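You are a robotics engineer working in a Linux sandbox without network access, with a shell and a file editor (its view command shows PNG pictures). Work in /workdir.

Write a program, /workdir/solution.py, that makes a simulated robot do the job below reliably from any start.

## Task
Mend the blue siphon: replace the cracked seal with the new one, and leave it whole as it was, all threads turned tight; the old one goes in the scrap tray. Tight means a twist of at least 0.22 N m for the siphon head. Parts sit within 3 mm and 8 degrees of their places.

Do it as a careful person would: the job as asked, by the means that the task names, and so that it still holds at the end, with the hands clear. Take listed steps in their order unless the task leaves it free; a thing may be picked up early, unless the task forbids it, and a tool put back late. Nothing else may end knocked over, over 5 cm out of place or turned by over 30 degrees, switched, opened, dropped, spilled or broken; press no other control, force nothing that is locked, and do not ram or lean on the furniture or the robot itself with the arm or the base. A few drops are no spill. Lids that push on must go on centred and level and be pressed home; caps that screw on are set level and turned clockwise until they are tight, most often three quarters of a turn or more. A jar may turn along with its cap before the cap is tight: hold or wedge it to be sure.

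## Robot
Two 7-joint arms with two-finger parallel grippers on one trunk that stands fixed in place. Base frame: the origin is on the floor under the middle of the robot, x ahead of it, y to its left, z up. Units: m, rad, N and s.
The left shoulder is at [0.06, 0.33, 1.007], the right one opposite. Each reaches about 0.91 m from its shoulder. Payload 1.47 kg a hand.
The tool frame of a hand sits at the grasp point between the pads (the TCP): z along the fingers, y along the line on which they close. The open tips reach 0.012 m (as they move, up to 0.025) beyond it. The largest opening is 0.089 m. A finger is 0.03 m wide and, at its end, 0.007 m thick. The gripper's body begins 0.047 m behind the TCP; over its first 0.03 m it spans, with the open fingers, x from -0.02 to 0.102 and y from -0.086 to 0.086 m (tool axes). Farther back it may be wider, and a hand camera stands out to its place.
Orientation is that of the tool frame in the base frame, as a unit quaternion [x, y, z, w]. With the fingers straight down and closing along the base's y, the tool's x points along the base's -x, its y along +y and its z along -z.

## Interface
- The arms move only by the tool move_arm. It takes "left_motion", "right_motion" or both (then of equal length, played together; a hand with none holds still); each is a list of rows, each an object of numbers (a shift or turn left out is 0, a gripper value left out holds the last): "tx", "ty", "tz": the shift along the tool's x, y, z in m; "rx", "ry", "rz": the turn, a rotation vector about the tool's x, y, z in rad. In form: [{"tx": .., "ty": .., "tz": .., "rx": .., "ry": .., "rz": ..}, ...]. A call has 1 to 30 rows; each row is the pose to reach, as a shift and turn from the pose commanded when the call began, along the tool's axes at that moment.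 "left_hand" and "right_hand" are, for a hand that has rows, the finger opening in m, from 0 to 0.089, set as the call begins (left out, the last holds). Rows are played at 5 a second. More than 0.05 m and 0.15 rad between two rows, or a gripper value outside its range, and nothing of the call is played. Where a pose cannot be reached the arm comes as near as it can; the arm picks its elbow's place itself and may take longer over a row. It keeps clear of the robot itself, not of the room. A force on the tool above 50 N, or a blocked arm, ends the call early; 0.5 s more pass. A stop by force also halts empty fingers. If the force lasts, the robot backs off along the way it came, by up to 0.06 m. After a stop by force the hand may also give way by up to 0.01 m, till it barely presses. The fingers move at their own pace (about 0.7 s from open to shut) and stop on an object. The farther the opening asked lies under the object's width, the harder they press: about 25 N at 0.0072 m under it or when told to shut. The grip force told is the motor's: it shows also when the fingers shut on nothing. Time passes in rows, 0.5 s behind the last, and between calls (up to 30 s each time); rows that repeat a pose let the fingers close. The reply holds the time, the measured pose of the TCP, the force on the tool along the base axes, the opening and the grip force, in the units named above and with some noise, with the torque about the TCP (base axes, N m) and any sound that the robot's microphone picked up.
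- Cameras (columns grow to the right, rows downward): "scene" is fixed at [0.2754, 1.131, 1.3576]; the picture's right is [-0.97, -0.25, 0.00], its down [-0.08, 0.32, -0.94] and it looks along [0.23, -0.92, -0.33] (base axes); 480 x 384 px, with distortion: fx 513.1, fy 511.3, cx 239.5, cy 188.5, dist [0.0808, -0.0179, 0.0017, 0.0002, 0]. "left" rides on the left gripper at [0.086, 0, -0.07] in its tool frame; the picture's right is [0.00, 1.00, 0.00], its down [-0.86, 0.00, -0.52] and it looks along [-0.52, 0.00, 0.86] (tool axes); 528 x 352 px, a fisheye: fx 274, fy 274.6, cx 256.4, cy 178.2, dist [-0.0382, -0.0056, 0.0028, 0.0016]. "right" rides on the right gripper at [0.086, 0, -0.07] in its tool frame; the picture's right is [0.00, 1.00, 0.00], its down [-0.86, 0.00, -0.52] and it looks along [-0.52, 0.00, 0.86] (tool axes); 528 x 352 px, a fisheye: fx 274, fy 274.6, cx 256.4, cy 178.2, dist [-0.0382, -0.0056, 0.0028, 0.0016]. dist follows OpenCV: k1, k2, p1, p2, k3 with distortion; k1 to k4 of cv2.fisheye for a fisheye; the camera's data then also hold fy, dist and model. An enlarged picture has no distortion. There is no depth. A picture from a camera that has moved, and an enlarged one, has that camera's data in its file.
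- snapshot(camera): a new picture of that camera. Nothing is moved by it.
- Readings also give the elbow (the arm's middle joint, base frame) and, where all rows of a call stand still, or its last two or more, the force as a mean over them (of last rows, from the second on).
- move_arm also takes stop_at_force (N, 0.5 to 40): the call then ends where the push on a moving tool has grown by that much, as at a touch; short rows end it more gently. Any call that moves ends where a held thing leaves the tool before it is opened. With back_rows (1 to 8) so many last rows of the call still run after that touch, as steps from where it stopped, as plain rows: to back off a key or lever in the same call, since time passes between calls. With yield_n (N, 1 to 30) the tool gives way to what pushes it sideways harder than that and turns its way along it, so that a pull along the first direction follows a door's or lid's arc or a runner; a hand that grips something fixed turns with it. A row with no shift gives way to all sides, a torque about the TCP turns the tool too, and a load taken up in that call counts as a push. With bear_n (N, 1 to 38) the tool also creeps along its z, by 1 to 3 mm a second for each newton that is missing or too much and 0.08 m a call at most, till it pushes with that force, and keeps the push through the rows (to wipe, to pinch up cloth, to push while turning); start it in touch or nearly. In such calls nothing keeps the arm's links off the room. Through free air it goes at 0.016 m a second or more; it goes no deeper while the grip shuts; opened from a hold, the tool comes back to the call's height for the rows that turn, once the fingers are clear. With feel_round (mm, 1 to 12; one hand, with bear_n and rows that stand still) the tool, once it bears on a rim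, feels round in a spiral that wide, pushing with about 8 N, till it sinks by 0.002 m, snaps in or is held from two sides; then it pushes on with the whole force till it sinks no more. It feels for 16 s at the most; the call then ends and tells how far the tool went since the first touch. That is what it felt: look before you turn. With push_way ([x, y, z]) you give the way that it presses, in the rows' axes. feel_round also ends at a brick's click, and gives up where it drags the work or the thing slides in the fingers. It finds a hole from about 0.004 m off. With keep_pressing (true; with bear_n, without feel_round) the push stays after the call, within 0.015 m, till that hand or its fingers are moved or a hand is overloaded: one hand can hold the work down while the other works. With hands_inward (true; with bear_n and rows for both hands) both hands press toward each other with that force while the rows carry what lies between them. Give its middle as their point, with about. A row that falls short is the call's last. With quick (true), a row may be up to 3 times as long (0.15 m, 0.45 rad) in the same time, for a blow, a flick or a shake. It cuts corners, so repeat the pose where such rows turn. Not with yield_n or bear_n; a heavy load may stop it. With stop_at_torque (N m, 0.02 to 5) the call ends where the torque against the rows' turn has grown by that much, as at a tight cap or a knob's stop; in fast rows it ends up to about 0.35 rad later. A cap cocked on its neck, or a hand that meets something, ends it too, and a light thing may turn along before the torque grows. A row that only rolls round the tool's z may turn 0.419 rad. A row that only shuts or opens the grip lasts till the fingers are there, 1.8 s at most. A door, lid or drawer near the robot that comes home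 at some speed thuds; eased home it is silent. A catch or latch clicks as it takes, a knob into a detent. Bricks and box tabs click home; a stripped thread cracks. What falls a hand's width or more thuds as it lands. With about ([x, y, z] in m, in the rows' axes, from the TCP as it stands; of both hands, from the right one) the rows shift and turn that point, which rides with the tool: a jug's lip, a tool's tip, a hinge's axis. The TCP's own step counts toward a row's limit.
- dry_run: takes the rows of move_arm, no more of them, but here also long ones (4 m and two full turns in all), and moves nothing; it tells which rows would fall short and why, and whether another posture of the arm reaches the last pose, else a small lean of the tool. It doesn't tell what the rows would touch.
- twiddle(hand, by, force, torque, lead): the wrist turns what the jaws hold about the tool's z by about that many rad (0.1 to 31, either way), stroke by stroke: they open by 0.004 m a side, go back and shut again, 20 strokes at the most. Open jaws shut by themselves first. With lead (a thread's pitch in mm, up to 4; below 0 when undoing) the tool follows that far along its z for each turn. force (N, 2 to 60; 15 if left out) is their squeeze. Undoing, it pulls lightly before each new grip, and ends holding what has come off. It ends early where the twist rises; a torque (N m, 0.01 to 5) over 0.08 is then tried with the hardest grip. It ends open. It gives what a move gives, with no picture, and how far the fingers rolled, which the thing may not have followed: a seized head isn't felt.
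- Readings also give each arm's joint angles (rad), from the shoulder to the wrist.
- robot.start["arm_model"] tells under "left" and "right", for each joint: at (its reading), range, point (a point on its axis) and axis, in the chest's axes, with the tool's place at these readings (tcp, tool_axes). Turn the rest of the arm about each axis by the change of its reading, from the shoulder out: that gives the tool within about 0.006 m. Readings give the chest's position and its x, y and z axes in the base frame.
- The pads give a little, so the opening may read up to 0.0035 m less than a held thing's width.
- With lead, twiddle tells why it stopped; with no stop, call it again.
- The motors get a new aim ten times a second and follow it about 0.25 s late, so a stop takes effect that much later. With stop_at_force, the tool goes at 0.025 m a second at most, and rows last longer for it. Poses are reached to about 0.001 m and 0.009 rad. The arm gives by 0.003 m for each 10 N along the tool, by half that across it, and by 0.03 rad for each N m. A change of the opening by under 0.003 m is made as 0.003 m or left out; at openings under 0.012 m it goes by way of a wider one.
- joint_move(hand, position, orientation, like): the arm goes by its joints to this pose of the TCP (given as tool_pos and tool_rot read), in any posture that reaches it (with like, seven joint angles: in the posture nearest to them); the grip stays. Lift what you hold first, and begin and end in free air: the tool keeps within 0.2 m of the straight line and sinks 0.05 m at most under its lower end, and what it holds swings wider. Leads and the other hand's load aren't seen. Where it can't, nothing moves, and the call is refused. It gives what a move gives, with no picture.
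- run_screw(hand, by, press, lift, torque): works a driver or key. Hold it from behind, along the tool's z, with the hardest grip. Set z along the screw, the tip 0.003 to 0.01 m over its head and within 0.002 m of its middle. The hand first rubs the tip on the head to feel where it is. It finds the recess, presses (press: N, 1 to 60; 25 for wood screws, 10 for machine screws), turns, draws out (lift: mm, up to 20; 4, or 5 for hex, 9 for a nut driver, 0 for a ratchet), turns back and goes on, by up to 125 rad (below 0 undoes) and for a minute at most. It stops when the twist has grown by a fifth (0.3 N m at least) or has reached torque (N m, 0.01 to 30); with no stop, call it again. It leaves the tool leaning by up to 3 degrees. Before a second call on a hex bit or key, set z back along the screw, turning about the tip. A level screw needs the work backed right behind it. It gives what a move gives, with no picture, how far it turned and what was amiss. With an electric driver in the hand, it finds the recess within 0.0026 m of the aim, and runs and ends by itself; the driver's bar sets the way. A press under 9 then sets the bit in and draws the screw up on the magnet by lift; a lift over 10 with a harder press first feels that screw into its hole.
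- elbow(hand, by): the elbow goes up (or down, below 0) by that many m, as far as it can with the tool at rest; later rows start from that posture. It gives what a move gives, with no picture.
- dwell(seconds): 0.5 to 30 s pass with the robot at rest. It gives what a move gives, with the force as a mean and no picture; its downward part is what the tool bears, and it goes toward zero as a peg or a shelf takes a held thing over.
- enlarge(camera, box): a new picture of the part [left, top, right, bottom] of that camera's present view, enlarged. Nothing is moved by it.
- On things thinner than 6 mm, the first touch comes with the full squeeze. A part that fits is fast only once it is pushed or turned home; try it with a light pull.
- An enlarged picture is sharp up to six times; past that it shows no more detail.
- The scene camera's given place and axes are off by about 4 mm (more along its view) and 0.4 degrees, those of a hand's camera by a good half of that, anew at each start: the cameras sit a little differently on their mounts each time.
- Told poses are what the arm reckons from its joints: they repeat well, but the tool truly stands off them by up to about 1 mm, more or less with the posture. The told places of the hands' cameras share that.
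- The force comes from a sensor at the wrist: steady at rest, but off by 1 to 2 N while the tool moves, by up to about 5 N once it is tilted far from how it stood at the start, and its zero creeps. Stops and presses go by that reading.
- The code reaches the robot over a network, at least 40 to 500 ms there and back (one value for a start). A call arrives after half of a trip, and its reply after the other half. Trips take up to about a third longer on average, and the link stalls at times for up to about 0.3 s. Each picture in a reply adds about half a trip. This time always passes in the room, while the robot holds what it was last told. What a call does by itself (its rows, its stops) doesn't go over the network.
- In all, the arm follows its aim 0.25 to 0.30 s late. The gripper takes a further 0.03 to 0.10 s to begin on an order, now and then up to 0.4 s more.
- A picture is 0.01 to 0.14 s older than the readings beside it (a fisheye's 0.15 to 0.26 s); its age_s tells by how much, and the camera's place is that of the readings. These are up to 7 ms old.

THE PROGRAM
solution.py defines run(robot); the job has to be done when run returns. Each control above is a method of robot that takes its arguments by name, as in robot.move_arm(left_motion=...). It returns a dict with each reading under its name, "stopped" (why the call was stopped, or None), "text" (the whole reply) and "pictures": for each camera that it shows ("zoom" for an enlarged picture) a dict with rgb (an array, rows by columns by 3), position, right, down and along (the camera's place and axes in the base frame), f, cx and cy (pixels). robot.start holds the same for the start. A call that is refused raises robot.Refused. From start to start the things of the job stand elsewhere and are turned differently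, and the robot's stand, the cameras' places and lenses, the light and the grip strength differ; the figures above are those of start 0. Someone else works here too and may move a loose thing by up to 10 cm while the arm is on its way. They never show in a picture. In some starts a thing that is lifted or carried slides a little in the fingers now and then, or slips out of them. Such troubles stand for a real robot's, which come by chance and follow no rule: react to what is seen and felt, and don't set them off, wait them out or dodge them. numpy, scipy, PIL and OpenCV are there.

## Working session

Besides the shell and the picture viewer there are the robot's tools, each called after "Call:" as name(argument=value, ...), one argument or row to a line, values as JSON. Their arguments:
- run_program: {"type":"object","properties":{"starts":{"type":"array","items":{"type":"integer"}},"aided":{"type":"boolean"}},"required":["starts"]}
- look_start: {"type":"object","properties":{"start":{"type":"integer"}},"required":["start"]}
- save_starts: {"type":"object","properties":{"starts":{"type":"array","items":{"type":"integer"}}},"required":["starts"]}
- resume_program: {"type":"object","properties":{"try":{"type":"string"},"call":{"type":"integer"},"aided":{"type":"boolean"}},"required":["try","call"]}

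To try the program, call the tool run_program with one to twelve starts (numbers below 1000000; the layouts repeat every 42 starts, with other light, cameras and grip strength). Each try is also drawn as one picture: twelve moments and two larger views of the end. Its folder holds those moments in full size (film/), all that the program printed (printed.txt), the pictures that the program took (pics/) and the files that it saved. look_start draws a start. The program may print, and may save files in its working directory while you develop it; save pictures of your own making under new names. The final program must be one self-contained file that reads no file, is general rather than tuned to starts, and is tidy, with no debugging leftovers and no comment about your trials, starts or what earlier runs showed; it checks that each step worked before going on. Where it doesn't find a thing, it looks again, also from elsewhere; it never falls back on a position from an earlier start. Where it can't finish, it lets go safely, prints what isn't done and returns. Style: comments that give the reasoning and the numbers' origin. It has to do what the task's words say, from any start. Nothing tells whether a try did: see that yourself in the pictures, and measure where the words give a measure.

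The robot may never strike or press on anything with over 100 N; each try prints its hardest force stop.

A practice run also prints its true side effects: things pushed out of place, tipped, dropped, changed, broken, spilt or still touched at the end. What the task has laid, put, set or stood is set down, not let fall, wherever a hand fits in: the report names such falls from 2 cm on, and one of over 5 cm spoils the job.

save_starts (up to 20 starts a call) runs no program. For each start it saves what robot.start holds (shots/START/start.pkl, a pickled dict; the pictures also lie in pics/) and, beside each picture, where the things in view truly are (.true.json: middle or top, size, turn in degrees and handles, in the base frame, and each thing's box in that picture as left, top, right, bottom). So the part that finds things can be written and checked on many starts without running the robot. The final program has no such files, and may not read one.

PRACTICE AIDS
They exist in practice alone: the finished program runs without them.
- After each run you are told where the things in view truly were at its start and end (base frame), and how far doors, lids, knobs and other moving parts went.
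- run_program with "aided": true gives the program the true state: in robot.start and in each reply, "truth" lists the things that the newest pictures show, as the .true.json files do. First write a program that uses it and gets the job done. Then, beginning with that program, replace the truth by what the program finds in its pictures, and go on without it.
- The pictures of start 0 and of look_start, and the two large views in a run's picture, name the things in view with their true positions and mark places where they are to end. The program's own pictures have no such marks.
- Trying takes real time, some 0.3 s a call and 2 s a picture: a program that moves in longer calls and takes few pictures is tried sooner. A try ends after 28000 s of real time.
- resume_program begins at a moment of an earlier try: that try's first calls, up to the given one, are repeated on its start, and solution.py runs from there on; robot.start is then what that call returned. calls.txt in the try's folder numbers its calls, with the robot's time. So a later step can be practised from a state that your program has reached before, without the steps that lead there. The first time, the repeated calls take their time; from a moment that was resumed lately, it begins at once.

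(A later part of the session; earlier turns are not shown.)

```bash
cd /workdir; cat src/p5_job.py
```

```text
# ---------------------------------------------------------------------------------------------------------
# The work place: where things are, and how the hands get about among them
# ---------------------------------------------------------------------------------------------------------
# A part is carried with the opening asked this far under its width: 16 N on metal, 6 N on rubber. Fingers
# asked to shut farther would snap after a part that slips, and shoot it away like a cherry stone.
PINCH = 0.003
CLAMP = 0.01            # the full force, for turning the head and holding the flask against that
HOVER = 0.04            # the hand stops this far above a grip or a set-down
BITE = 0.004            # the finger tips reach this far past a part's band: 0.002 short of what it sits in
# Where a thing lies in the tool frame when it is measured: 13 degrees off straight below the camera, which is
# as near as the picture's edge allows. A wrong height then shifts the result by under a quarter of itself.
SIGHT = np.array([0.055, 0.0, 0.065])


def has_heading(part, lie):
    """Whether the part, as it lies, has to be gripped at certain yaws only."""
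    return part is HEAD or abs(lie.axes[2, 2]) < np.cos(8 * DEG)


def endwise(axis):
    """Whether the fingers close along a part whose axis in the tool frame is this."""
    return abs(axis[1]) > 0.7


def grip_pose(part, lie, yaw, tilt):
    """The pose that has the part's band between the finger tips, with their lower corner clear."""
    along, band = tool_axes(yaw, tilt)[:, 2], middle(part, lie)
    tips = band + BITE * along
    lowest = band[2] - BITE
    if not lie.upright and band[2] < TABLE + 0.1:
        lowest = floor_of(part, lie) + 0.001
    tips[2] = max(tips[2], lowest + 0.015 * abs(np.sin(tilt)))      # a finger is 0.03 wide
    return Pose(tips - tip_length(part.width) * along, yaw, tilt)


class Bench:
    def __init__(self, robot):
        self.robot = robot
        self.arms = [Arm(robot, "left"), Arm(robot, "right")]
        self.lies = {}              # by thing; a part in a hand has none
        self.stack = [NECK, OLD_SEAL, VALVE, HEAD]      # what is home in the flask, from the bottom up
        self.dish = None
        self.bare = None            # the cells of FIELD where nothing stands
        self.board = None
        self.failed_grips = []      # place and yaw of each

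    @property
    def flask(self):
        return self.lies[NECK].foot[:2]

    def survey(self):
        """Find flask, tray and new seal roughly: in the first pictures, else in more from other places."""
        views = [View(picture) for picture in self.robot.start["pictures"].values()]
        for x, y in ((None, None), (0.42, 0.3), (0.33, 0.36), (0.52, 0.22)):
            if x:
                views = [View(self.robot.snapshot(camera="scene")["pictures"]["scene"])]
                for arm in self.arms:
                    pos = np.array([x, y * arm.sign, 1.22])
                    arm.go(arm.within_reach(Pose(pos, arm.wound(pos, bearing([0.7 - x, -y * arm.sign])), 0.0)))
                    views.append(arm.snapshot())
            flask = spot_flask(views)
            if flask is None:
                continue
            self.bare = bare_table(views, flask)
            tray, self.dish = spot_tray(views, self.bare), spot_new_seal(views, self.bare)
            if tray is not None and self.dish is not None:
                self.board = spot_board(self.bare)
                self.lies = {thing: resting(thing, flask, thing.seat) for thing in self.stack}
                self.lies[TRAY] = resting(TRAY, tray, TABLE)
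                self.lies[NEW_SEAL] = resting(NEW_SEAL, self.dish, LINER, dish_yaw(views, self.dish))
                return
        raise Unfinished("the siphon, the new seal or the scrap tray is nowhere to be seen")

    def support(self, point):
        """What a part at this point is on."""
        if point[2] > TABLE + 0.1:
            return "flask"
        if apart(point, self.lies[TRAY].foot) < 0.05:
            return "tray"
        return "dish" if apart(point, self.dish) < 0.04 else "table"

    def columns(self, *skipped):
        """What the hands have to keep clear of."""
        things = [("table", Column(np.zeros(2), 2.0, 0.0, TABLE)),
                  ("tray", Column(self.lies[TRAY].foot[:2], TRAY.radius, TABLE, TABLE + TRAY.top)),
                  ("dish", Column(self.dish, 0.061, TABLE, TABLE + 0.012))]
        things += [("flask", Column(self.flask, radius, TABLE, TABLE + top))
                   for radius, top in ((0.044, 0.1), (0.033, 0.117), (0.022, 0.178))]
        for part in (HEAD, VALVE, OLD_SEAL, NEW_SEAL):
            if part in self.lies:
                lie = self.lies[part]
                heights = lie.place(part.corners())[:, 2]
                things.append((part, Column(middle(part, lie)[:2], part.radius, heights.min(), heights.max())))
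                if part is HEAD:        # lever and spout stand out by 0.06, on opposite sides
                    things += [(part, Column(lie.place([x, 0, 0.04])[:2], 0.012, heights.min() + 0.02, heights.max()))
                               for x in (-0.05, -0.033, 0.033, 0.05)]
        return [column for name, column in things if name not in skipped]

    # Getting about ---------------------------------------------------------------------------------------

    def cross(self, arm, goal):
        """Go to a pose: straight if the way is clear, else up, across and down, no higher than needed."""
        balls, columns, start = hand_balls(arm.opening, arm.load), self.columns(), arm.pose
        # A load goes up and down straight, clear of whatever stands round its place.
        for level in (max if arm.load else min)(start.pos[2], goal.pos[2]) + np.arange(0, 0.4, 0.01):
            # Turning a hand that is tilted far would flip its wrist over, so it tilts only at the ends.
            corners = [arm.within_reach(Pose(at(end.pos, max(level, end.pos[2])), end.yaw, min(end.tilt, 20 * DEG)))
                       for end in (start, goal)]
            way = [arm.within_reach(between(*corners, share)) for share in np.linspace(0, 1, 30)]
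            if clearance(way, balls, columns, self.board).min() > 0.015:
                break
        detours = [corner for corner, end in zip(corners, (start, goal))
                   if np.linalg.norm(corner.pos - end.pos) > 0.004 or corner.tilt < end.tilt]
        for leg in detours + [goal]:
            stopped = arm.go(leg, step=0.025 if arm.load else 0.04)
            if stopped:
                return stopped
        return None

    def travel(self, arm, goal):
        """Arrive at a pose with room left in the joints."""
        start = arm.pose
        stopped = self.cross(arm, goal)
        if stopped == FELL_SHORT or arm.twisted:
            for pose in (arm.pose, start, self.rest_pose(arm)):
                # At this height a load that sinks by 0.05 in the swing still passes over the siphon.
                if not self.cross(arm, arm.within_reach(Pose(at(pose.pos, 1.13), pose.yaw, 0.0))):
                    with suppress(self.robot.Refused):
                        arm.untwist()
                        break
            stopped = self.cross(arm, goal)
        if stopped:
            raise Unfinished(f"the {arm.side} arm was stopped on its way: {stopped}")

    @staticmethod
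    def rest_pose(arm):
        """Out of the other hand's way, with the camera toward the work."""
        pos = np.array([0.31, 0.40 * arm.sign, 1.15])
        return Pose(pos, arm.wound(pos, -55 * DEG * arm.sign), 0.0)

    def parked(self, arm):
        return apart(arm.pose.pos, self.rest_pose(arm).pos) < 0.01

    def park(self, arm):
        if not self.parked(arm):
            self.travel(arm, self.rest_pose(arm))

    def other(self, arm):
        return self.arms[arm is self.arms[0]]

    def stances(self, arm, part, lie, tilt, yaws=None):
        """Pairs of cost and pose, the best first, with which this arm can hold the part as it lies."""
        band = middle(part, lie)
        if yaws is None:
            yaws = np.arange(*arm.yaw_range(band), 10 * DEG)
        if not len(yaws):
            return []
        poses = [grip_pose(part, lie, yaw, tilt) for yaw in yaws]
        touched = [part, self.support(band), "table"] + (self.stack if self.support(band) == "flask" else [])
        body = clearance(poses, hand_balls(part.gape, tips=False), self.columns(part), self.board)
        # The tips may come closer than the body: they go down by feel, and the columns round off square things.
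        tips = clearance(poses, hand_balls(part.gape), self.columns(*touched), self.board)
        slack = np.array([min(arm.slack(pose), arm.slack(raised(pose, HOVER))) for pose in poses])
        # A centimetre less room or reach than is comfortable weighs as much as a whole turn of the wrist.
        cost = (100 * np.maximum(0.03 - np.minimum(body, tips), 0) + 100 * np.maximum(0.02 - slack, 0)
                + np.abs(np.array(yaws) - arm.pose.yaw) / (2 * np.pi))
        # A grip that has failed here before comes after all others.
        for xy, yaw in self.failed_grips:
            cost += 100 * (apart(xy, band) < 0.01) * (np.abs(np.sin(np.array(yaws) - yaw)) < 0.3)
        return [(cost[i], poses[i]) for i in np.argsort(cost) if body[i] > 0.003 and slack[i] > 0.006]

    # Measuring -------------------------------------------------------------------------------------------

    def look_poses(self, arm, point, yaw, radius):
        """The poses that have the point on the line of SIGHT, from as near as there is room, yaw's first."""
        balls, columns = hand_balls(arm.opening, arm.load), self.columns()
        low, high = arm.yaw_range(point, 15 * DEG)
        yaws = sorted(np.arange(low + (yaw - low) % (10 * DEG), high, 10 * DEG), key=lambda y: abs(y - yaw))
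        best = []
        # A tilted hand reaches farther. At SIGHT itself, the picture's edge lies 0.045 from the point.
        for tilt, distance in product((0, 13, 26, 39), (1.0, 1.4, 1.8, 2.2)):
            sight = CAMERA + distance * max(1.0, radius / 0.045) * (SIGHT - CAMERA)
            poses = [Pose(point - tool_axes(y, tilt * DEG) @ sight, y, tilt * DEG) for y in yaws]
            gaps = clearance(poses, balls, columns, self.board)
            poses = [pose for pose, gap in zip(poses, gaps) if gap > 0.012 and arm.slack(pose) > 0.006]
            best = max(best, poses, key=len)
            if len(best) > 4:
                break
        return best

    def look(self, arm, thing, guess, pose):
        """From this pose: the view, and the thing's lie in it or None."""
        self.travel(arm, pose)
        view = arm.close_up(guess.place(thing.top * UP), 0.075 if thing is HEAD else thing.radius + 0.025)
        return view, recognise(view, thing, guess, 0.035 if thing is HEAD else 0.025)

    def calibrate(self, arm, thing, guess, poses):
        """Find how far the camera is off its told place, from two sides of a thing of known height."""
        pair = max(((a, b) for a in poses for b in poses),
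                   key=lambda pair: abs(wrap(pair[0].yaw - pair[1].yaw)) - 0.1 * abs(pair[1].yaw - poses[0].yaw)
                   - 0.05 * abs(pair[0].yaw - arm.pose.yaw))
        axes, feet = [], []
        for pose in pair:
            lie = self.look(arm, thing, guess, pose)[1]
            if lie is None or not lie.upright:
                return
            axes.append(arm.axes)
            feet.append(lie.foot)
        # The error turns with the hand while the thing stays: feet[i] + axes[i] @ error is the same twice.
        error = np.linalg.solve(np.vstack([(axes[0] - axes[1])[:2], axes[0][2] + axes[1][2]]),
                                np.r_[(feet[1] - feet[0])[:2], 2 * guess.foot[2] - feet[0][2] - feet[1][2]])
        if np.linalg.norm(error) < 0.012:           # any more, and the thing was moved in between
            arm.camera_error = error

    def measure(self, arm, thing, guess, yaw):
        """The thing's lie, if it is near the guess, else None."""
        for _ in range(4):
            poses = self.look_poses(arm, guess.place(thing.top * UP), yaw, thing.radius)
            if not poses:
                return None
            view, lie = self.look(arm, thing, guess, poses[0])
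            if guess.upright and not (lie and lie.upright):
                # Glare or a shadow's edge can spoil one view, so a second one from the side decides.
                side = min(poses, key=lambda pose: abs(abs(pose.yaw - poses[0].yaw) - np.pi / 2))
                second = self.look(arm, thing, guess, side)
                view, lie = second if second[1] else (view, lie)
            if lie is None:
                return None
            lie = levelled(view, thing, lie, floor_of(thing, guess))
            centred = apart(middle(thing, lie), middle(thing, guess)) < 0.008
            if arm.camera_error is None and lie.upright and len(poses) > 4:
                self.calibrate(arm, thing, lie, self.look_poses(arm, lie.place(thing.top * UP), yaw, thing.radius))
            elif centred:
                break
            guess = lie
        return lie

    def scan(self, arm, thing, xy, floor, yaw):
        """The likeliest lies of the thing, up to three, that a wide look around xy shows."""
        point = at(xy, floor + thing.top)
        poses = self.look_poses(arm, point, yaw, 0.1)
        if not poses:
            return []
        self.travel(arm, poses[0])
        view = arm.close_up(point, 0.13 + thing.radius)
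        lies = [resting(thing, xy, floor, yaw * DEG) for yaw in thing.yaws]
        lies += [resting(thing, xy, floor, yaw * DEG, np.pi / 2) for yaw in range(0, 360, 30) if 90 in thing.leans]
        found = []
        for score, lie in match(view, thing.shape, lies, 0.12, count=3):
            xy = middle(thing, lie)[:2]
            if score > 0.5 and all(apart(xy, other.foot) > 0.025 for other in found):
                if floor < TABLE + 0.1 and thing.leans:     # the table's paint round it tells what it lies on
                    ring = at(xy + (thing.radius + 0.009) * heading(np.arange(0, 360, 10) * DEG).T, TABLE)
                    floor = TABLE if view.share("table", ring[None]).mean() > 0.25 else LINER
                found.append(resting(thing, xy, floor))
        return found[:3]

    def guesses(self, arm, thing, yaw):
        """Where to look for a thing: at its place, around that from two sides, then in a ring of fields."""
        last = self.lies[thing]
        yield last
        xy, floor = middle(thing, last)[:2], floor_of(thing, last)
        fields = [(xy, floor, 0.0), (xy, floor, np.pi)]
        if thing is not NECK:
            fields += [(xy, TABLE, 0.0), (xy, TABLE, np.pi)] * bool(floor > TABLE + 0.1)
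            fields += [(xy + 0.17 * heading(angle), TABLE, 0.0) for angle in np.arange(0, 360, 60) * DEG]
        for centre, floor, turn in fields:
            yield from self.scan(arm, thing, centre, floor, arm.wound(at(centre, 0), yaw + turn))
< truncated lines 269-538 >
...t, stances = resting(arm.load, self.flask, arm.load.seat), []
        if arm.load is NEW_SEAL:
            # The flask stands square to its head's first turn, and the seal came square to its dish.
            first = self.first_yaw + SNAG / 2 - yaw_of(tool_axes(0.0, tilt) @ arm.grip.axes)
            low, high = arm.yaw_range(seat.foot)
            stances = self.stances(arm, arm.load, seat, tilt, np.arange(low + (first - low) % SNAG, high, SNAG))
        stances = stances or self.stances(arm, arm.load, seat, tilt)
        return stances[0][1].yaw if stances else None

    def put_in_flask(self, arm):
        part, tilt = arm.load, righting_tilt(arm.grip.axes[:, 2])
        yaw = self.seating_yaw(arm, tilt)
        if yaw is not None:
            self.find_flask(arm, yaw)
            yaw = self.seating_yaw(arm, tilt)
        if yaw is not None and self.is_next(part) and self.insert(arm, yaw, tilt):
            self.let_go(arm, part.seat)
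        else:
            self.set_aside(arm)

    def is_next(self, part):
        """Whether the flask holds just what belongs under this part."""
        return self.stack + [part] == MENDED[:len(self.stack) + 1]

    def rests_on(self, part):
        return self.support(middle(part, self.lies[part]))

    def check(self, arm, part, yaw=None):
        """Look at a loose part. True if it turns out to be home in the flask."""
        lie = self.find(arm, part, yaw)
        # Upright and within its play of the opening's middle, a seal or valve can only be in that opening.
        if (part is not HEAD and self.is_next(part) and lie.upright and self.rests_on(part) == "flask"
                and apart(lie.foot, self.lies[self.stack[-1]].foot) < 0.003):
            self.stack.append(part)
        return part in self.stack

    def move(self, part, goal):
        """One try at bringing a loose part to its goal: "table", "tray" or "flask"."""
        # Only what stands upright is gripped truly enough to go into the flask.
        if goal == "flask" and not self.lies[part].upright:
            goal = "table"
        options = self.choose_hand(part, goal)
        if not options:         # then it is set aside first, where there is more room
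            goal, options = "table", self.choose_hand(part, "table")
        if not options:
            raise Unfinished(f"neither hand has the reach and the room to move the {part.name}")
        arm, pose = options[0]
        if self.take(arm, part, pose):
            {"table": self.set_aside, "tray": self.put_in_tray, "flask": self.put_in_flask}[goal](arm)
            self.check(arm, part)

    # Holding the flask -----------------------------------------------------------------------------------

    def neck_pose(self, yaw, back=0.0):
        # 0.003 short of the axis, the camera under the hand stays 0.005 off the flask's body.
        return Pose(at(self.flask - (0.003 + back) * heading(yaw), NECK_GRIP), yaw, -90 * DEG)

    def holding_yaw(self):
        """The bearing along which the holder reaches for the neck: from its own side, clear of the rest."""
        holder = self.holder
        straight = bearing(at(self.flask, 0) - holder.shoulder)
        options = []
        for swing in np.arange(30, 91, 5) * DEG:
            yaw = holder.wound(at(self.flask, 0), straight - holder.sign * swing)
            way = [self.neck_pose(yaw, back) for back in np.arange(0, 0.13, 0.02)]
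            gap = clearance(way, hand_balls(0.075), self.columns("flask", "table", *self.stack), self.board).min()
            if gap > 0 and holder.slack(way[0]) > 0.01:
                options.append((100 * max(0.015 - gap, 0) + 100 * max(0.05 - holder.slack(way[0]), 0)
                                + abs(swing - 55 * DEG) + 3 * max(abs(wrap(yaw)) - 75 * DEG, 0), yaw))
        if not options:
            raise Unfinished("there is no way to the flask's neck for the holding hand")
        return min(options)[1]

    def hold_flask(self, look_yaw=None):
        """The holder grips the neck; the turner's camera guides it and then measures the held flask."""
        holder = self.holder
        self.park(holder)
        self.find_flask(self.turner, look_yaw)
        for _ in range(3):
            yaw, before = self.holding_yaw(), self.flask
            self.holding = True
            stopped = (holder.go(raised(self.neck_pose(yaw, 0.2), 0.08), opening=0.075)
                       or holder.go(self.neck_pose(yaw, 0.09)))
            self.find_flask(self.turner, look_yaw)
            if not (stopped or apart(before, self.flask) > 0.02 or holder.go(self.neck_pose(yaw, 0.07))
                    or holder.go(self.neck_pose(yaw), step=0.005, stop_at_force=5)):
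                holder.fingers(NECK_WIDTH - CLAMP)
                if abs(holder.width - NECK_WIDTH) < 0.005:
                    self.find_flask(self.turner, look_yaw)
                    return
            self.let_flask_go()
            self.find_flask(self.turner, look_yaw)
        raise Unfinished("the flask's neck could not be gripped")

    def let_flask_go(self):
        if not self.holding:
            return
        holder, start = self.holder, self.holder.pose
        self.holding = False
        holder.fingers(0.075)
        back = at(-heading(start.yaw), 0.0)
        holder.go(start._replace(pos=start.pos + 0.09 * back), step=0.02)
        holder.go(raised(start._replace(pos=start.pos + 0.2 * back), 0.08))
        holder.go(self.rest_pose(holder))

    # The thread ------------------------------------------------------------------------------------------

    def turn_head(self, turn):
        """Note that the head has turned, anticlockwise above 0, and followed its thread."""
        lie = self.lies[HEAD]
        self.undone += turn
        self.lies[HEAD] = resting(HEAD, lie.foot, HEAD.seat + LOOSE * np.clip(self.undone / THREAD, 0, 1),
                                  yaw_of(lie.axes) + turn)

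    def grip_head(self, which):
        """Grip the head on the flask, at the lowest (0) or the highest (-1) yaw that suits."""
        turner = self.turner
        for _ in range(3):
            lie = self.lies[HEAD]
            pose = grip_pose(HEAD, lie, self.grip_yaws(turner, HEAD, lie)[which], 0.0)
            turner.go(raised(pose, 0.06)._replace(yaw=turner.pose.yaw))
            turner.go(raised(pose, 0.06))
            if self.close_on(turner, HEAD, pose, CLAMP):
                return
            self.find_flask(turner)
        raise Unfinished("the head could not be gripped")

    def stroke(self, turn, **options):
        """Turn the gripped head, following the thread. Returns why the stroke stopped early, or None."""
        turner, start = self.turner, self.turner.pose
        rise = LOOSE * (np.clip((self.undone + turn) / THREAD, 0, 1) - np.clip(self.undone / THREAD, 0, 1))
        stopped = turner.go(Pose(start.pos + rise * UP, start.yaw + turn, 0.0), free=False, **options)
        self.turn_head(turner.pose.yaw - start.yaw)
        return stopped

    def leave_head(self):
        self.turner.fingers(HEAD.gape)
        self.turner.go(raised(self.turner.pose, 0.06), step=0.02)

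    def watch_head(self):
        """See by the lever how far the head has really turned: while it is tight, it may slip in the fingers."""
        lie = self.lies[HEAD]
        view = self.turner.close_up(lie.place(HEAD.top * UP), 0.07)
        lies = [resting(HEAD, lie.foot, lie.foot[2], yaw_of(lie.axes) + slip * DEG) for slip in range(-90, 91, 10)]
        share, seen = settle(view, HEAD.shape, match(view, HEAD.shape, lies, 0.005)[0][1], SLIDE, SPIN)
        if share > 0.3:
            self.turn_head(wrap(yaw_of(seen.axes) - yaw_of(lie.axes)))

    def take_head_off(self):
        turner = self.turner
        self.park(self.holder)
        turner.fingers(HEAD.gape)
        self.hold_flask()
        if self.first_yaw is None:
            self.first_yaw = yaw_of(self.lies[HEAD].axes)
        high = turner.yaw_range(at(self.flask, 0), 12 * DEG)[1]
        for _ in range(14):         # a stroke is half a turn or more, so this is twice the thread
            self.grip_head(0)
            self.stroke(min(high - turner.pose.yaw, max(THREAD + 45 * DEG - self.undone, 60 * DEG)))
            if self.undone > THREAD + 20 * DEG:
                # A light pull shows whether the thread has let go.
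                seated = turner.pose
                if not turner.go(raised(seated, 0.005), step=0.001, free=False, stop_at_force=4):
                    turner.go(seated, step=0.002, free=False, stop_at_force=4)
                    break
                turner.go(seated, free=False)
            self.leave_head()
            self.watch_head()
        else:
            raise Unfinished("the head doesn't come off")
        self.let_flask_go()
        turner.fingers(HEAD.width - PINCH)
        self.lift(turner, HEAD)
        self.set_aside(turner)
        self.find(turner, HEAD)

    def set_head_on(self):
        """Fetch the head and set it on the thread's start. True with it there, still gripped, and the flask held."""
        turner, lie = self.turner, self.lies[HEAD]
        # The thread takes the head at any yaw and is tight THREAD later: so this yaw ends as the first one was.
        turn = self.first_yaw + THREAD - yaw_of(lie.axes)
        low, high = turner.yaw_range(at(self.flask, 0), 12 * DEG)
        yaws = [yaw + np.array([0, -15, 15]) * DEG for yaw in self.grip_yaws(turner, HEAD, lie)]
        stances = [(cost + 3 * abs(np.sin(pose.yaw - yaw_of(lie.axes))), pose) for cost, pose in
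                   self.stances(turner, HEAD, lie, 0.0, np.concatenate(yaws))
                   if low + 15 * DEG < turner.wound(at(self.flask, 0), pose.yaw + turn) < high - 5 * DEG]
        if not (lie.upright and stances):
            self.move(HEAD, "table")
            return False
        if not self.take(turner, HEAD, min(stances, key=lambda stance: stance[0])[1]):
            return False
        yaw = turner.wound(at(self.flask, 0), turner.pose.yaw + self.first_yaw + THREAD - yaw_of(turner.carried().axes))
        self.hold_flask(yaw)
        if self.is_next(HEAD):
            pose = self.set_pose(turner, self.flask, HEAD.seat + LOOSE, yaw, 0.0)
            short = self.lower(turner, pose)
            # The collar has a third of a millimetre of play. Metal slides on metal, and the flask is held.
            for _ in range(3):
                if not HEAD.is_on_edge(short):
                    break
                turner.feel_round(0.004, 8)
                short = turner.pos[2] - pose.pos[2]
            if HEAD.is_home(short):
                lie = turner.carried()
                self.shift_flask(lie.foot[:2] - self.flask)
                self.lies[HEAD] = resting(HEAD, self.flask, HEAD.seat + LOOSE, yaw_of(lie.axes))
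                self.stack.append(HEAD)
                self.undone, turner.load = THREAD, None
                turner.fingers(HEAD.width - CLAMP)
                return True
            turner.go(raised(turner.pose, HOVER + 0.02), step=0.005)
        self.let_flask_go()
        self.set_aside(turner)
        self.find(turner, HEAD)
        return False

    def screw_head_down(self):
        """Turn the gripped head until the wrist reads TIGHT. True if that was at the thread's end."""
        turner, twist = self.turner, 0.0
        low = turner.yaw_range(at(self.flask, 0), 12 * DEG)[0]
        for _ in range(40):
            if turner.pose.yaw < low + 3 * DEG:
                self.leave_head()
                self.grip_head(-1)
            # The thread runs freely up to its last 28 degrees. From there on, no step is longer than would
            # take the twist 0.05 N m past TIGHT, so that neither the head nor the flask slips in the fingers.
            turn = max(self.undone - 35 * DEG, (TIGHT + 0.05 - twist) / STIFFNESS)
            stopped = self.stroke(-min(turn, turner.pose.yaw - low), stop_at_torque=1.5 * TIGHT - turner.twist)
            twist = 1.5 * TIGHT if "torque" in (stopped or "") else max(twist, turner.twist)
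            if twist > TIGHT or self.undone < -2 * np.pi:       # a thread that took late ends up to a turn later
                break
        self.leave_head()
        self.let_flask_go()
        return twist > TIGHT and self.undone < 60 * DEG

    # The whole -------------------------------------------------------------------------------------------

    def step(self):
        """Do what comes next, going by where the parts were last seen. So a step that failed is done again."""
        askew = [part for part in (HEAD, VALVE, NEW_SEAL) if part not in self.stack and self.rests_on(part) == "flask"]
        if HEAD in self.stack:
            self.take_head_off()
        elif askew:
            self.move(askew[0], "table")
        elif OLD_SEAL in self.stack and VALVE in self.stack:
            self.move(VALVE, "table")
        elif self.rests_on(OLD_SEAL) != "tray":
            self.move(OLD_SEAL, "tray")
        elif NEW_SEAL not in self.stack:
            self.move(NEW_SEAL, "flask")
        elif VALVE not in self.stack:
            self.move(VALVE, "flask")
        elif self.set_head_on():
            self.tight = self.screw_head_down()

    def mend(self):
        self.survey()
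        self.turner, self.holder = sorted(self.arms, key=lambda arm: apart(arm.shoulder, self.flask))
        for _ in range(24):         # six steps where nothing goes wrong
            try:
                self.step()
            except Dropped:
                self.recover()
            if self.tight:
                for arm in self.arms:
                    self.park(arm)
                return
        raise Unfinished("the same step keeps failing")

    def give_up(self):
        """Set down what is in the hands, let the flask go and draw back, each as far as that still works."""
        troubles = Unfinished, Dropped, self.robot.Refused
        with suppress(*troubles):
            self.let_flask_go()
        for arm in self.arms:
            with suppress(*troubles):
                if arm.load:
                    self.set_aside(arm)
                arm.fingers(HEAD.gape)
                if self.lies:
                    self.park(arm)

    def undone_steps(self):
        steps = {"the cracked seal into the scrap tray": OLD_SEAL in self.lies and self.rests_on(OLD_SEAL) == "tray",
                 "the new seal into the flask": NEW_SEAL in self.stack,
                 "the valve into the new seal": NEW_SEAL in self.stack and VALVE in self.stack,
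                 "the head back on, tight": self.tight}
        return [step for step, done in steps.items() if not done]


def run(robot):
    job = Job(robot)
    try:
        job.mend()
    except (Unfinished, Dropped, robot.Refused) as trouble:
        print(f"Stopped: {trouble}.")
        job.give_up()
    left = job.undone_steps()
    print("Not done: " + "; ".join(left) + "." if left else "The siphon is mended.")
```

```bash
cd /workdir; sed -n 265,545p src/p5_job.py
```

```text
            fields += [(xy, TABLE, 0.0), (xy, TABLE, np.pi)] * bool(floor > TABLE + 0.1)
            fields += [(xy + 0.17 * heading(angle), TABLE, 0.0) for angle in np.arange(0, 360, 60) * DEG]
        for centre, floor, turn in fields:
            yield from self.scan(arm, thing, centre, floor, arm.wound(at(centre, 0), yaw + turn))

    def find(self, arm, thing, yaw=None):
        """Bring the thing's lie up to date, also where it has been moved or has fallen."""
        yaw = arm.pose.yaw if yaw is None else yaw
        for guess in self.guesses(arm, thing, yaw):
            lie = self.measure(arm, thing, guess, yaw)
            if lie is not None:
                self.lies[thing] = lie
                if thing is NEW_SEAL and abs(lie.foot[2] - LINER) < 0.001 and self.support(lie.foot) == "table":
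                    self.dish = lie.foot[:2]        # the dish has been moved with the seal in it
                return lie
        raise Unfinished(f"the {thing.name} is nowhere to be seen")

    def shift_flask(self, by):
        for thing in self.stack:
            self.lies[thing] = self.lies[thing].shifted(at(by, 0.0))

    def find_flask(self, arm, yaw=None):
        """Follow the flask by the uppermost thing that is home in it. Each keeps its own place in its play."""
        while True:
            thing = self.stack[-1]
            before = self.lies[thing]
            lie = self.find(arm, thing, yaw)
            if lie.upright and abs(lie.foot[2] - before.foot[2]) < 0.001:
                self.shift_flask(lie.foot - before.foot)
                self.lies[thing] = lie
                return
            self.stack.pop()

    def free_spot(self, arm, part, tilt, yaws):
        """Where on the table this arm can set its load down with room all round."""
        room = cv2.distanceTransform(self.bare.astype(np.uint8), cv2.DIST_L2, 5) * CELL
        for column in self.columns("table"):
            room = np.minimum(room, np.linalg.norm(FIELD - column.xy, axis=-1) - column.radius)
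        table = cv2.fillConvexPoly(np.zeros(room.shape, np.uint8),
                                   cv2.convexHull(cv2.findNonZero(self.bare.astype(np.uint8))), 1)
        inland = cv2.distanceTransform(table, cv2.DIST_L2, 5) * CELL
        # Room counts up to what the open fingers take. A part that slips may bounce and roll, so the way to the
        # table's edge counts too; among equals the shorter way from the flask wins.
        score = (np.minimum(room, part.gape / 2 + 0.045) + 0.3 * np.minimum(inland, 0.2)
                 - 0.1 * np.linalg.norm(FIELD - self.flask, axis=-1))
        score[room < part.gape / 2 + 0.015] = -1
        options = []
        while len(options) < 6 and score.max() > -1:
            xy, best = peak(score, FIELD)
            score[np.linalg.norm(FIELD - xy, axis=-1) < 0.02] = -1
            stances = self.stances(arm, part, resting(part, xy, TABLE), tilt, yaws(at(xy, TABLE)))
            options += [(cost - 100 * best, xy, pose.yaw) for cost, pose in stances[:1]]
        if not options:
            raise Unfinished(f"there is no free spot on the table for the {part.name}")
        return min(options, key=lambda option: option[0])[1:]


# ---------------------------------------------------------------------------------------------------------
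# The job
# ---------------------------------------------------------------------------------------------------------
def righting_tilt(axis):
    """The hand's tilt at which a part stands upright whose axis in the tool frame is this."""
    return np.arctan2(axis[0], -axis[2])


def table_tilt(axis):
    """The nearest to that at which the camera (below -25 degrees) and the wrist (over 55) stay off the table."""
    return 0.0 if endwise(axis) else np.clip(righting_tilt(axis), -25 * DEG, 55 * DEG)


class Job(Bench):
    def __init__(self, robot):
        super().__init__(robot)
        self.turner = self.holder = None
        self.holding = False        # the holder is at the flask
        self.first_yaw = None       # of the head, as it was found
        self.undone = 0.0           # how far the head is turned back from tight
        self.tight = False          # the head is back on, and tight

    # Taking ----------------------------------------------------------------------------------------------

    @staticmethod
    def grip_yaws(arm, part, lie):
        """The yaws at which the fingers close between lever and spout, or square to a lying part; None for any."""
        if not has_heading(part, lie):
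            return None
        low, high = arm.yaw_range(lie.foot, 12 * DEG)
        step = np.pi if part is HEAD or abs(lie.axes[2, 2]) > 0.3 else np.pi / 2
        return np.arange(low + (yaw_of(lie.axes) - low) % step, high, step)

    def choose_hand(self, part, goal):
        """Pairs of arm and pose, the best first, to take the part so that it can be set down at its goal."""
        lie = self.lies[part]
        target = {"flask": resting(part, self.flask, part.seat), "tray": resting(part, self.lies[TRAY].foot, LINER)}
        tilts = (0, 4, -4, 8, -8, 12, -12, 16, -16, 24, 32) if lie.upright else (0, 12, -12, 20, -20, 25, -25)
        options = []
        for arm in self.arms:
            for tilt in np.array(tilts) * DEG:
                ends = self.stances(arm, part, target[goal], tilt)[:1] if goal in target else [(0.0, None)]
                for cost, pose in self.stances(arm, part, lie, tilt, self.grip_yaws(arm, part, lie))[:4] * len(ends):
                    cost += ends[0][0] + abs(tilt) / (4 * DEG) + 1.5 * self.parked(arm)
                    axis = tool_axes(pose.yaw, tilt).T @ lie.axes[:, 2]
                    if endwise(axis):       # this only gets it away from something that it has rolled against
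                        cost += 60
                    elif goal == "table":   # any lean that the hand can't take out may topple the part again
                        cost += min(abs(righting_tilt(axis) - table_tilt(axis)) / (2 * DEG), 45)
                    options.append((cost, arm, pose))
        return [option[1:] for option in sorted(options, key=lambda option: option[0])]

    def close_on(self, arm, part, pose, squeeze):
        """From above, go down round the part and grip it. Where that fails, go back up."""
        hover, lie = arm.pose, self.lies[part]
        width = part.corners()[:, 2].max() if endwise(arm.axes.T @ lie.axes[:, 2]) else part.width
        # A stop at force takes effect 0.25 s late, so the rows are short.
        if not (arm.go(raised(pose, HOVER / 2), step=0.005, stop_at_force=6)
                or arm.go(pose, step=0.005, stop_at_force=6)):
            arm.fingers(width - squeeze)
            if not arm.gripping:
                arm.fingers(arm.opening - PINCH)
            if arm.gripping and abs(arm.width - width) < 0.005:
                return True
            arm.fingers(part.gape)
        self.failed_grips.append((middle(part, lie), pose.yaw))
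        arm.go(hover, step=0.01)
        return False

    def take(self, arm, part, pose):
        """Measure the part and lift it, with about this pose. False if it isn't as it was thought to be."""
        self.park(self.other(arm))
        if arm.opening != part.gape:
            arm.fingers(part.gape)
        for again in (False, True):
            before = self.lies[part]
            if part in self.stack:
                self.find_flask(arm, pose.yaw)
            elif self.check(arm, part, pose.yaw):
                return False
            lie = self.lies[part]
            turn = wrap(yaw_of(lie.axes) - yaw_of(before.axes)) * has_heading(part, lie)
            if (apart(lie.foot, before.foot) > (0.003 if again else 0.02) or lie.upright != before.upright
                    or abs(turn) > 10 * DEG):
                return False
            pose = grip_pose(part, lie, pose.yaw + turn, pose.tilt)
            self.travel(arm, raised(pose, HOVER + (0.02 if part is HEAD else 0.0)))
            # It may have been moved while the hand was on its way. If it doesn't show here, but is measured at
            # the same place again, then it was glare that hid it.
            if again or self.still_there(arm, part):
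                break
        if not self.close_on(arm, part, pose, PINCH):
            return False
        self.lift(arm, part)
        return True

    def still_there(self, arm, part):
        lie = self.lies[part]
        score, seen = match(arm.close_up(middle(part, lie), part.radius + 0.03), part.shape, [lie], 0.015)[0]
        return score > 0.4 and apart(seen.foot, lie.foot) < 0.006

    def lift(self, arm, part):
        """Draw the gripped part straight up, slowly for as long as it is inside another."""
        arm.hold(part, self.lies.pop(part))
        if part in self.stack:
            self.stack.remove(part)
        start = arm.pose
        arm.go(raised(start, 0.012), step=0.003, free=False)
        arm.go(raised(start, HOVER + 0.005), step=0.01)

    def recover(self):
        """After a slip: get the hands clear, and find out where and how the part has come to lie."""
        arm = next(arm for arm in self.arms if arm.load)
        part, xy = arm.load, middle(arm.load, arm.carried())[:2]
        arm.load = None
        arm.go(arm.within_reach(raised(arm.pose, 0.05)), step=0.01)
        arm.fingers(part.gape)
        floor = {"table": TABLE}.get(self.support(at(xy, TABLE)), LINER)
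        if apart(xy, self.flask) < 0.03:
            floor = part.seat + (LOOSE if part is HEAD else 0.0)
        self.lies[part] = resting(part, xy, floor)
        self.let_flask_go()
        self.check(arm, part)

    # Setting down ----------------------------------------------------------------------------------------

    @staticmethod
    def set_pose(arm, xy, floor, yaw, tilt):
        """The pose that has the load's band over xy and its lowest corner on the floor."""
        axes = tool_axes(yaw, tilt)
        lie = Lie(axes @ arm.grip.foot, axes @ arm.grip.axes)
        return Pose(at(xy[:2] - middle(arm.load, lie)[:2], floor - floor_of(arm.load, lie)), yaw, tilt)

    def lower(self, arm, pose):
        """Lower the load until it touches. Returns how far above the pose that was; NaN if it never did."""
        # The head's foot has to pass over the valve, which stands 0.036 above it.
        self.travel(arm, raised(pose, HOVER + (0.025 if arm.load is HEAD else 0.0)))
        stopped = (arm.go(raised(pose, 0.025), step=0.005, stop_at_force=4)
                   or arm.go(raised(pose, 0.011), step=0.003, stop_at_force=4)
                   or arm.go(raised(pose, -0.011), step=0.001, free=False, stop_at_force=3))
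        return np.nan if stopped in (None, FELL_SHORT) else arm.pos[2] - pose.pos[2]

    def insert(self, arm, yaw, tilt):
        """Bring the loaded seal or valve home. Where that fails, draw it back and return False.

        The fits have about a millimetre of play, and camera and arm are off by as much. Feeling round in touch
        would rock the flask along. So the part is lifted and tried again, each time where the opening most
        likely is, given where that was seen and where the part has been stopped so far.
        """
        part, opening = arm.load, self.lies[self.stack[-1]].foot[:2]
        pose = self.set_pose(arm, opening, part.seat, yaw, tilt)
        short = self.lower(arm, pose)
        offsets = square((0, 0), 0.004, 0.0001)
        chance = np.exp(-np.linalg.norm(offsets, axis=-1) / 0.0008)
        for _ in range(24):
            missed = arm.carried().foot[:2] - opening
            if not part.is_on_edge(short):
                break
            chance *= 1 - 0.95 * np.exp(-(np.linalg.norm(offsets - missed, axis=-1) / 0.001)**4)
            # The blur stands for the 0.0004 by which the arm strays from its aim.
            aim = pose._replace(pos=pose.pos + at(peak(cv2.GaussianBlur(chance, (0, 0), 4), offsets)[0], 0.0))
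            arm.go(raised(aim, short + 0.003))
            arm.go(raised(aim, -0.006), step=0.001, free=False, stop_at_force=3)
            short = arm.pos[2] - pose.pos[2]
        if part.is_home(short):
            return True
        arm.go(raised(arm.pose, HOVER), step=0.005)
        return False

    def let_go(self, arm, floor):
        part, lie = arm.load, arm.carried()
        arm.load = None
        self.lies[part] = resting(part, middle(part, lie), floor, yaw_of(lie.axes))
        # A seal springs back by 0.003; this opening frees it and still fits into the tray.
        arm.fingers(part.gape if part is HEAD else arm.width + 0.014)
        arm.go(raised(arm.pose, HOVER + (0.02 if part is HEAD else 0.0)), step=0.01)

    def set_aside(self, arm):
        """Stand the load on the table, as nearly upright as the hand can turn it."""
        axis = arm.grip.axes[:, 2]
        tilt = table_tilt(axis)

        def yaws(point):
            inward = np.mean(arm.yaw_range(point))
            if tilt > 30 * DEG:
                # Slantwise, since fingers in line with the forearm flip the wrist over; and the wrist, which is
                # then low and 0.2 behind the fingers, stays away from the flask.
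                slants = inward + np.array([-90, -75, -60, 60, 75, 90]) * DEG
                return [yaw for yaw in slants if apart(point[:2] + 0.2 * heading(yaw), self.flask) > 0.15]
            # What will lie again is laid crosswise, where the hand can tilt either way.
            if endwise(axis):
                return inward + np.array([-20, 0, 20]) * DEG
            if abs(righting_tilt(axis) - tilt) > 20 * DEG:
                return inward + np.array([-90, 90]) * DEG
            return None

        for _ in range(3):
            xy, yaw = self.free_spot(arm, arm.load, tilt, yaws)
            if np.isfinite(self.lower(arm, self.set_pose(arm, xy, TABLE, yaw, tilt))):
                return self.let_go(arm, TABLE)
            self.bare &= np.linalg.norm(FIELD - xy, axis=-1) > 0.03        # there is no table under it
            arm.go(raised(arm.pose, HOVER), step=0.01)
        raise Unfinished(f"the {arm.load.name} could not be set down")

    def put_in_tray(self, arm):
        tilt = arm.pose.tilt
        xy = self.find(arm, TRAY).foot
        stances = self.stances(arm, arm.load, resting(arm.load, xy, LINER), tilt)
        if stances and np.isfinite(self.lower(arm, self.set_pose(arm, xy, LINER, stances[0][1].yaw, tilt))):
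            self.let_go(arm, LINER)
            self.find(arm, TRAY)        # it may have been moved while the hand was on its way
        else:
            self.set_aside(arm)

    def seating_yaw(self, arm, tilt):
        """The hand's yaw at which to bring its load home in the flask; None if it has no room or reach there."""
        seat, stances = resting(arm.load, self.flask, arm.load.seat), []
        if arm.load is NEW_SEAL:
            # The flask stands square to its head's first turn, and the seal came square to its dish.
            first = self.first_yaw + SNAG / 2 - yaw_of(tool_axes(0.0, tilt) @ arm.grip.axes)
            low, high = arm.yaw_range(seat.foot)
            stances = self.stances(arm, arm.load, seat, tilt, np.arange(low + (first - low) % SNAG, high, SNAG))
        stances = stances or self.stances(arm, arm.load, seat, tilt)
        return stances[0][1].yaw if stances else None
```

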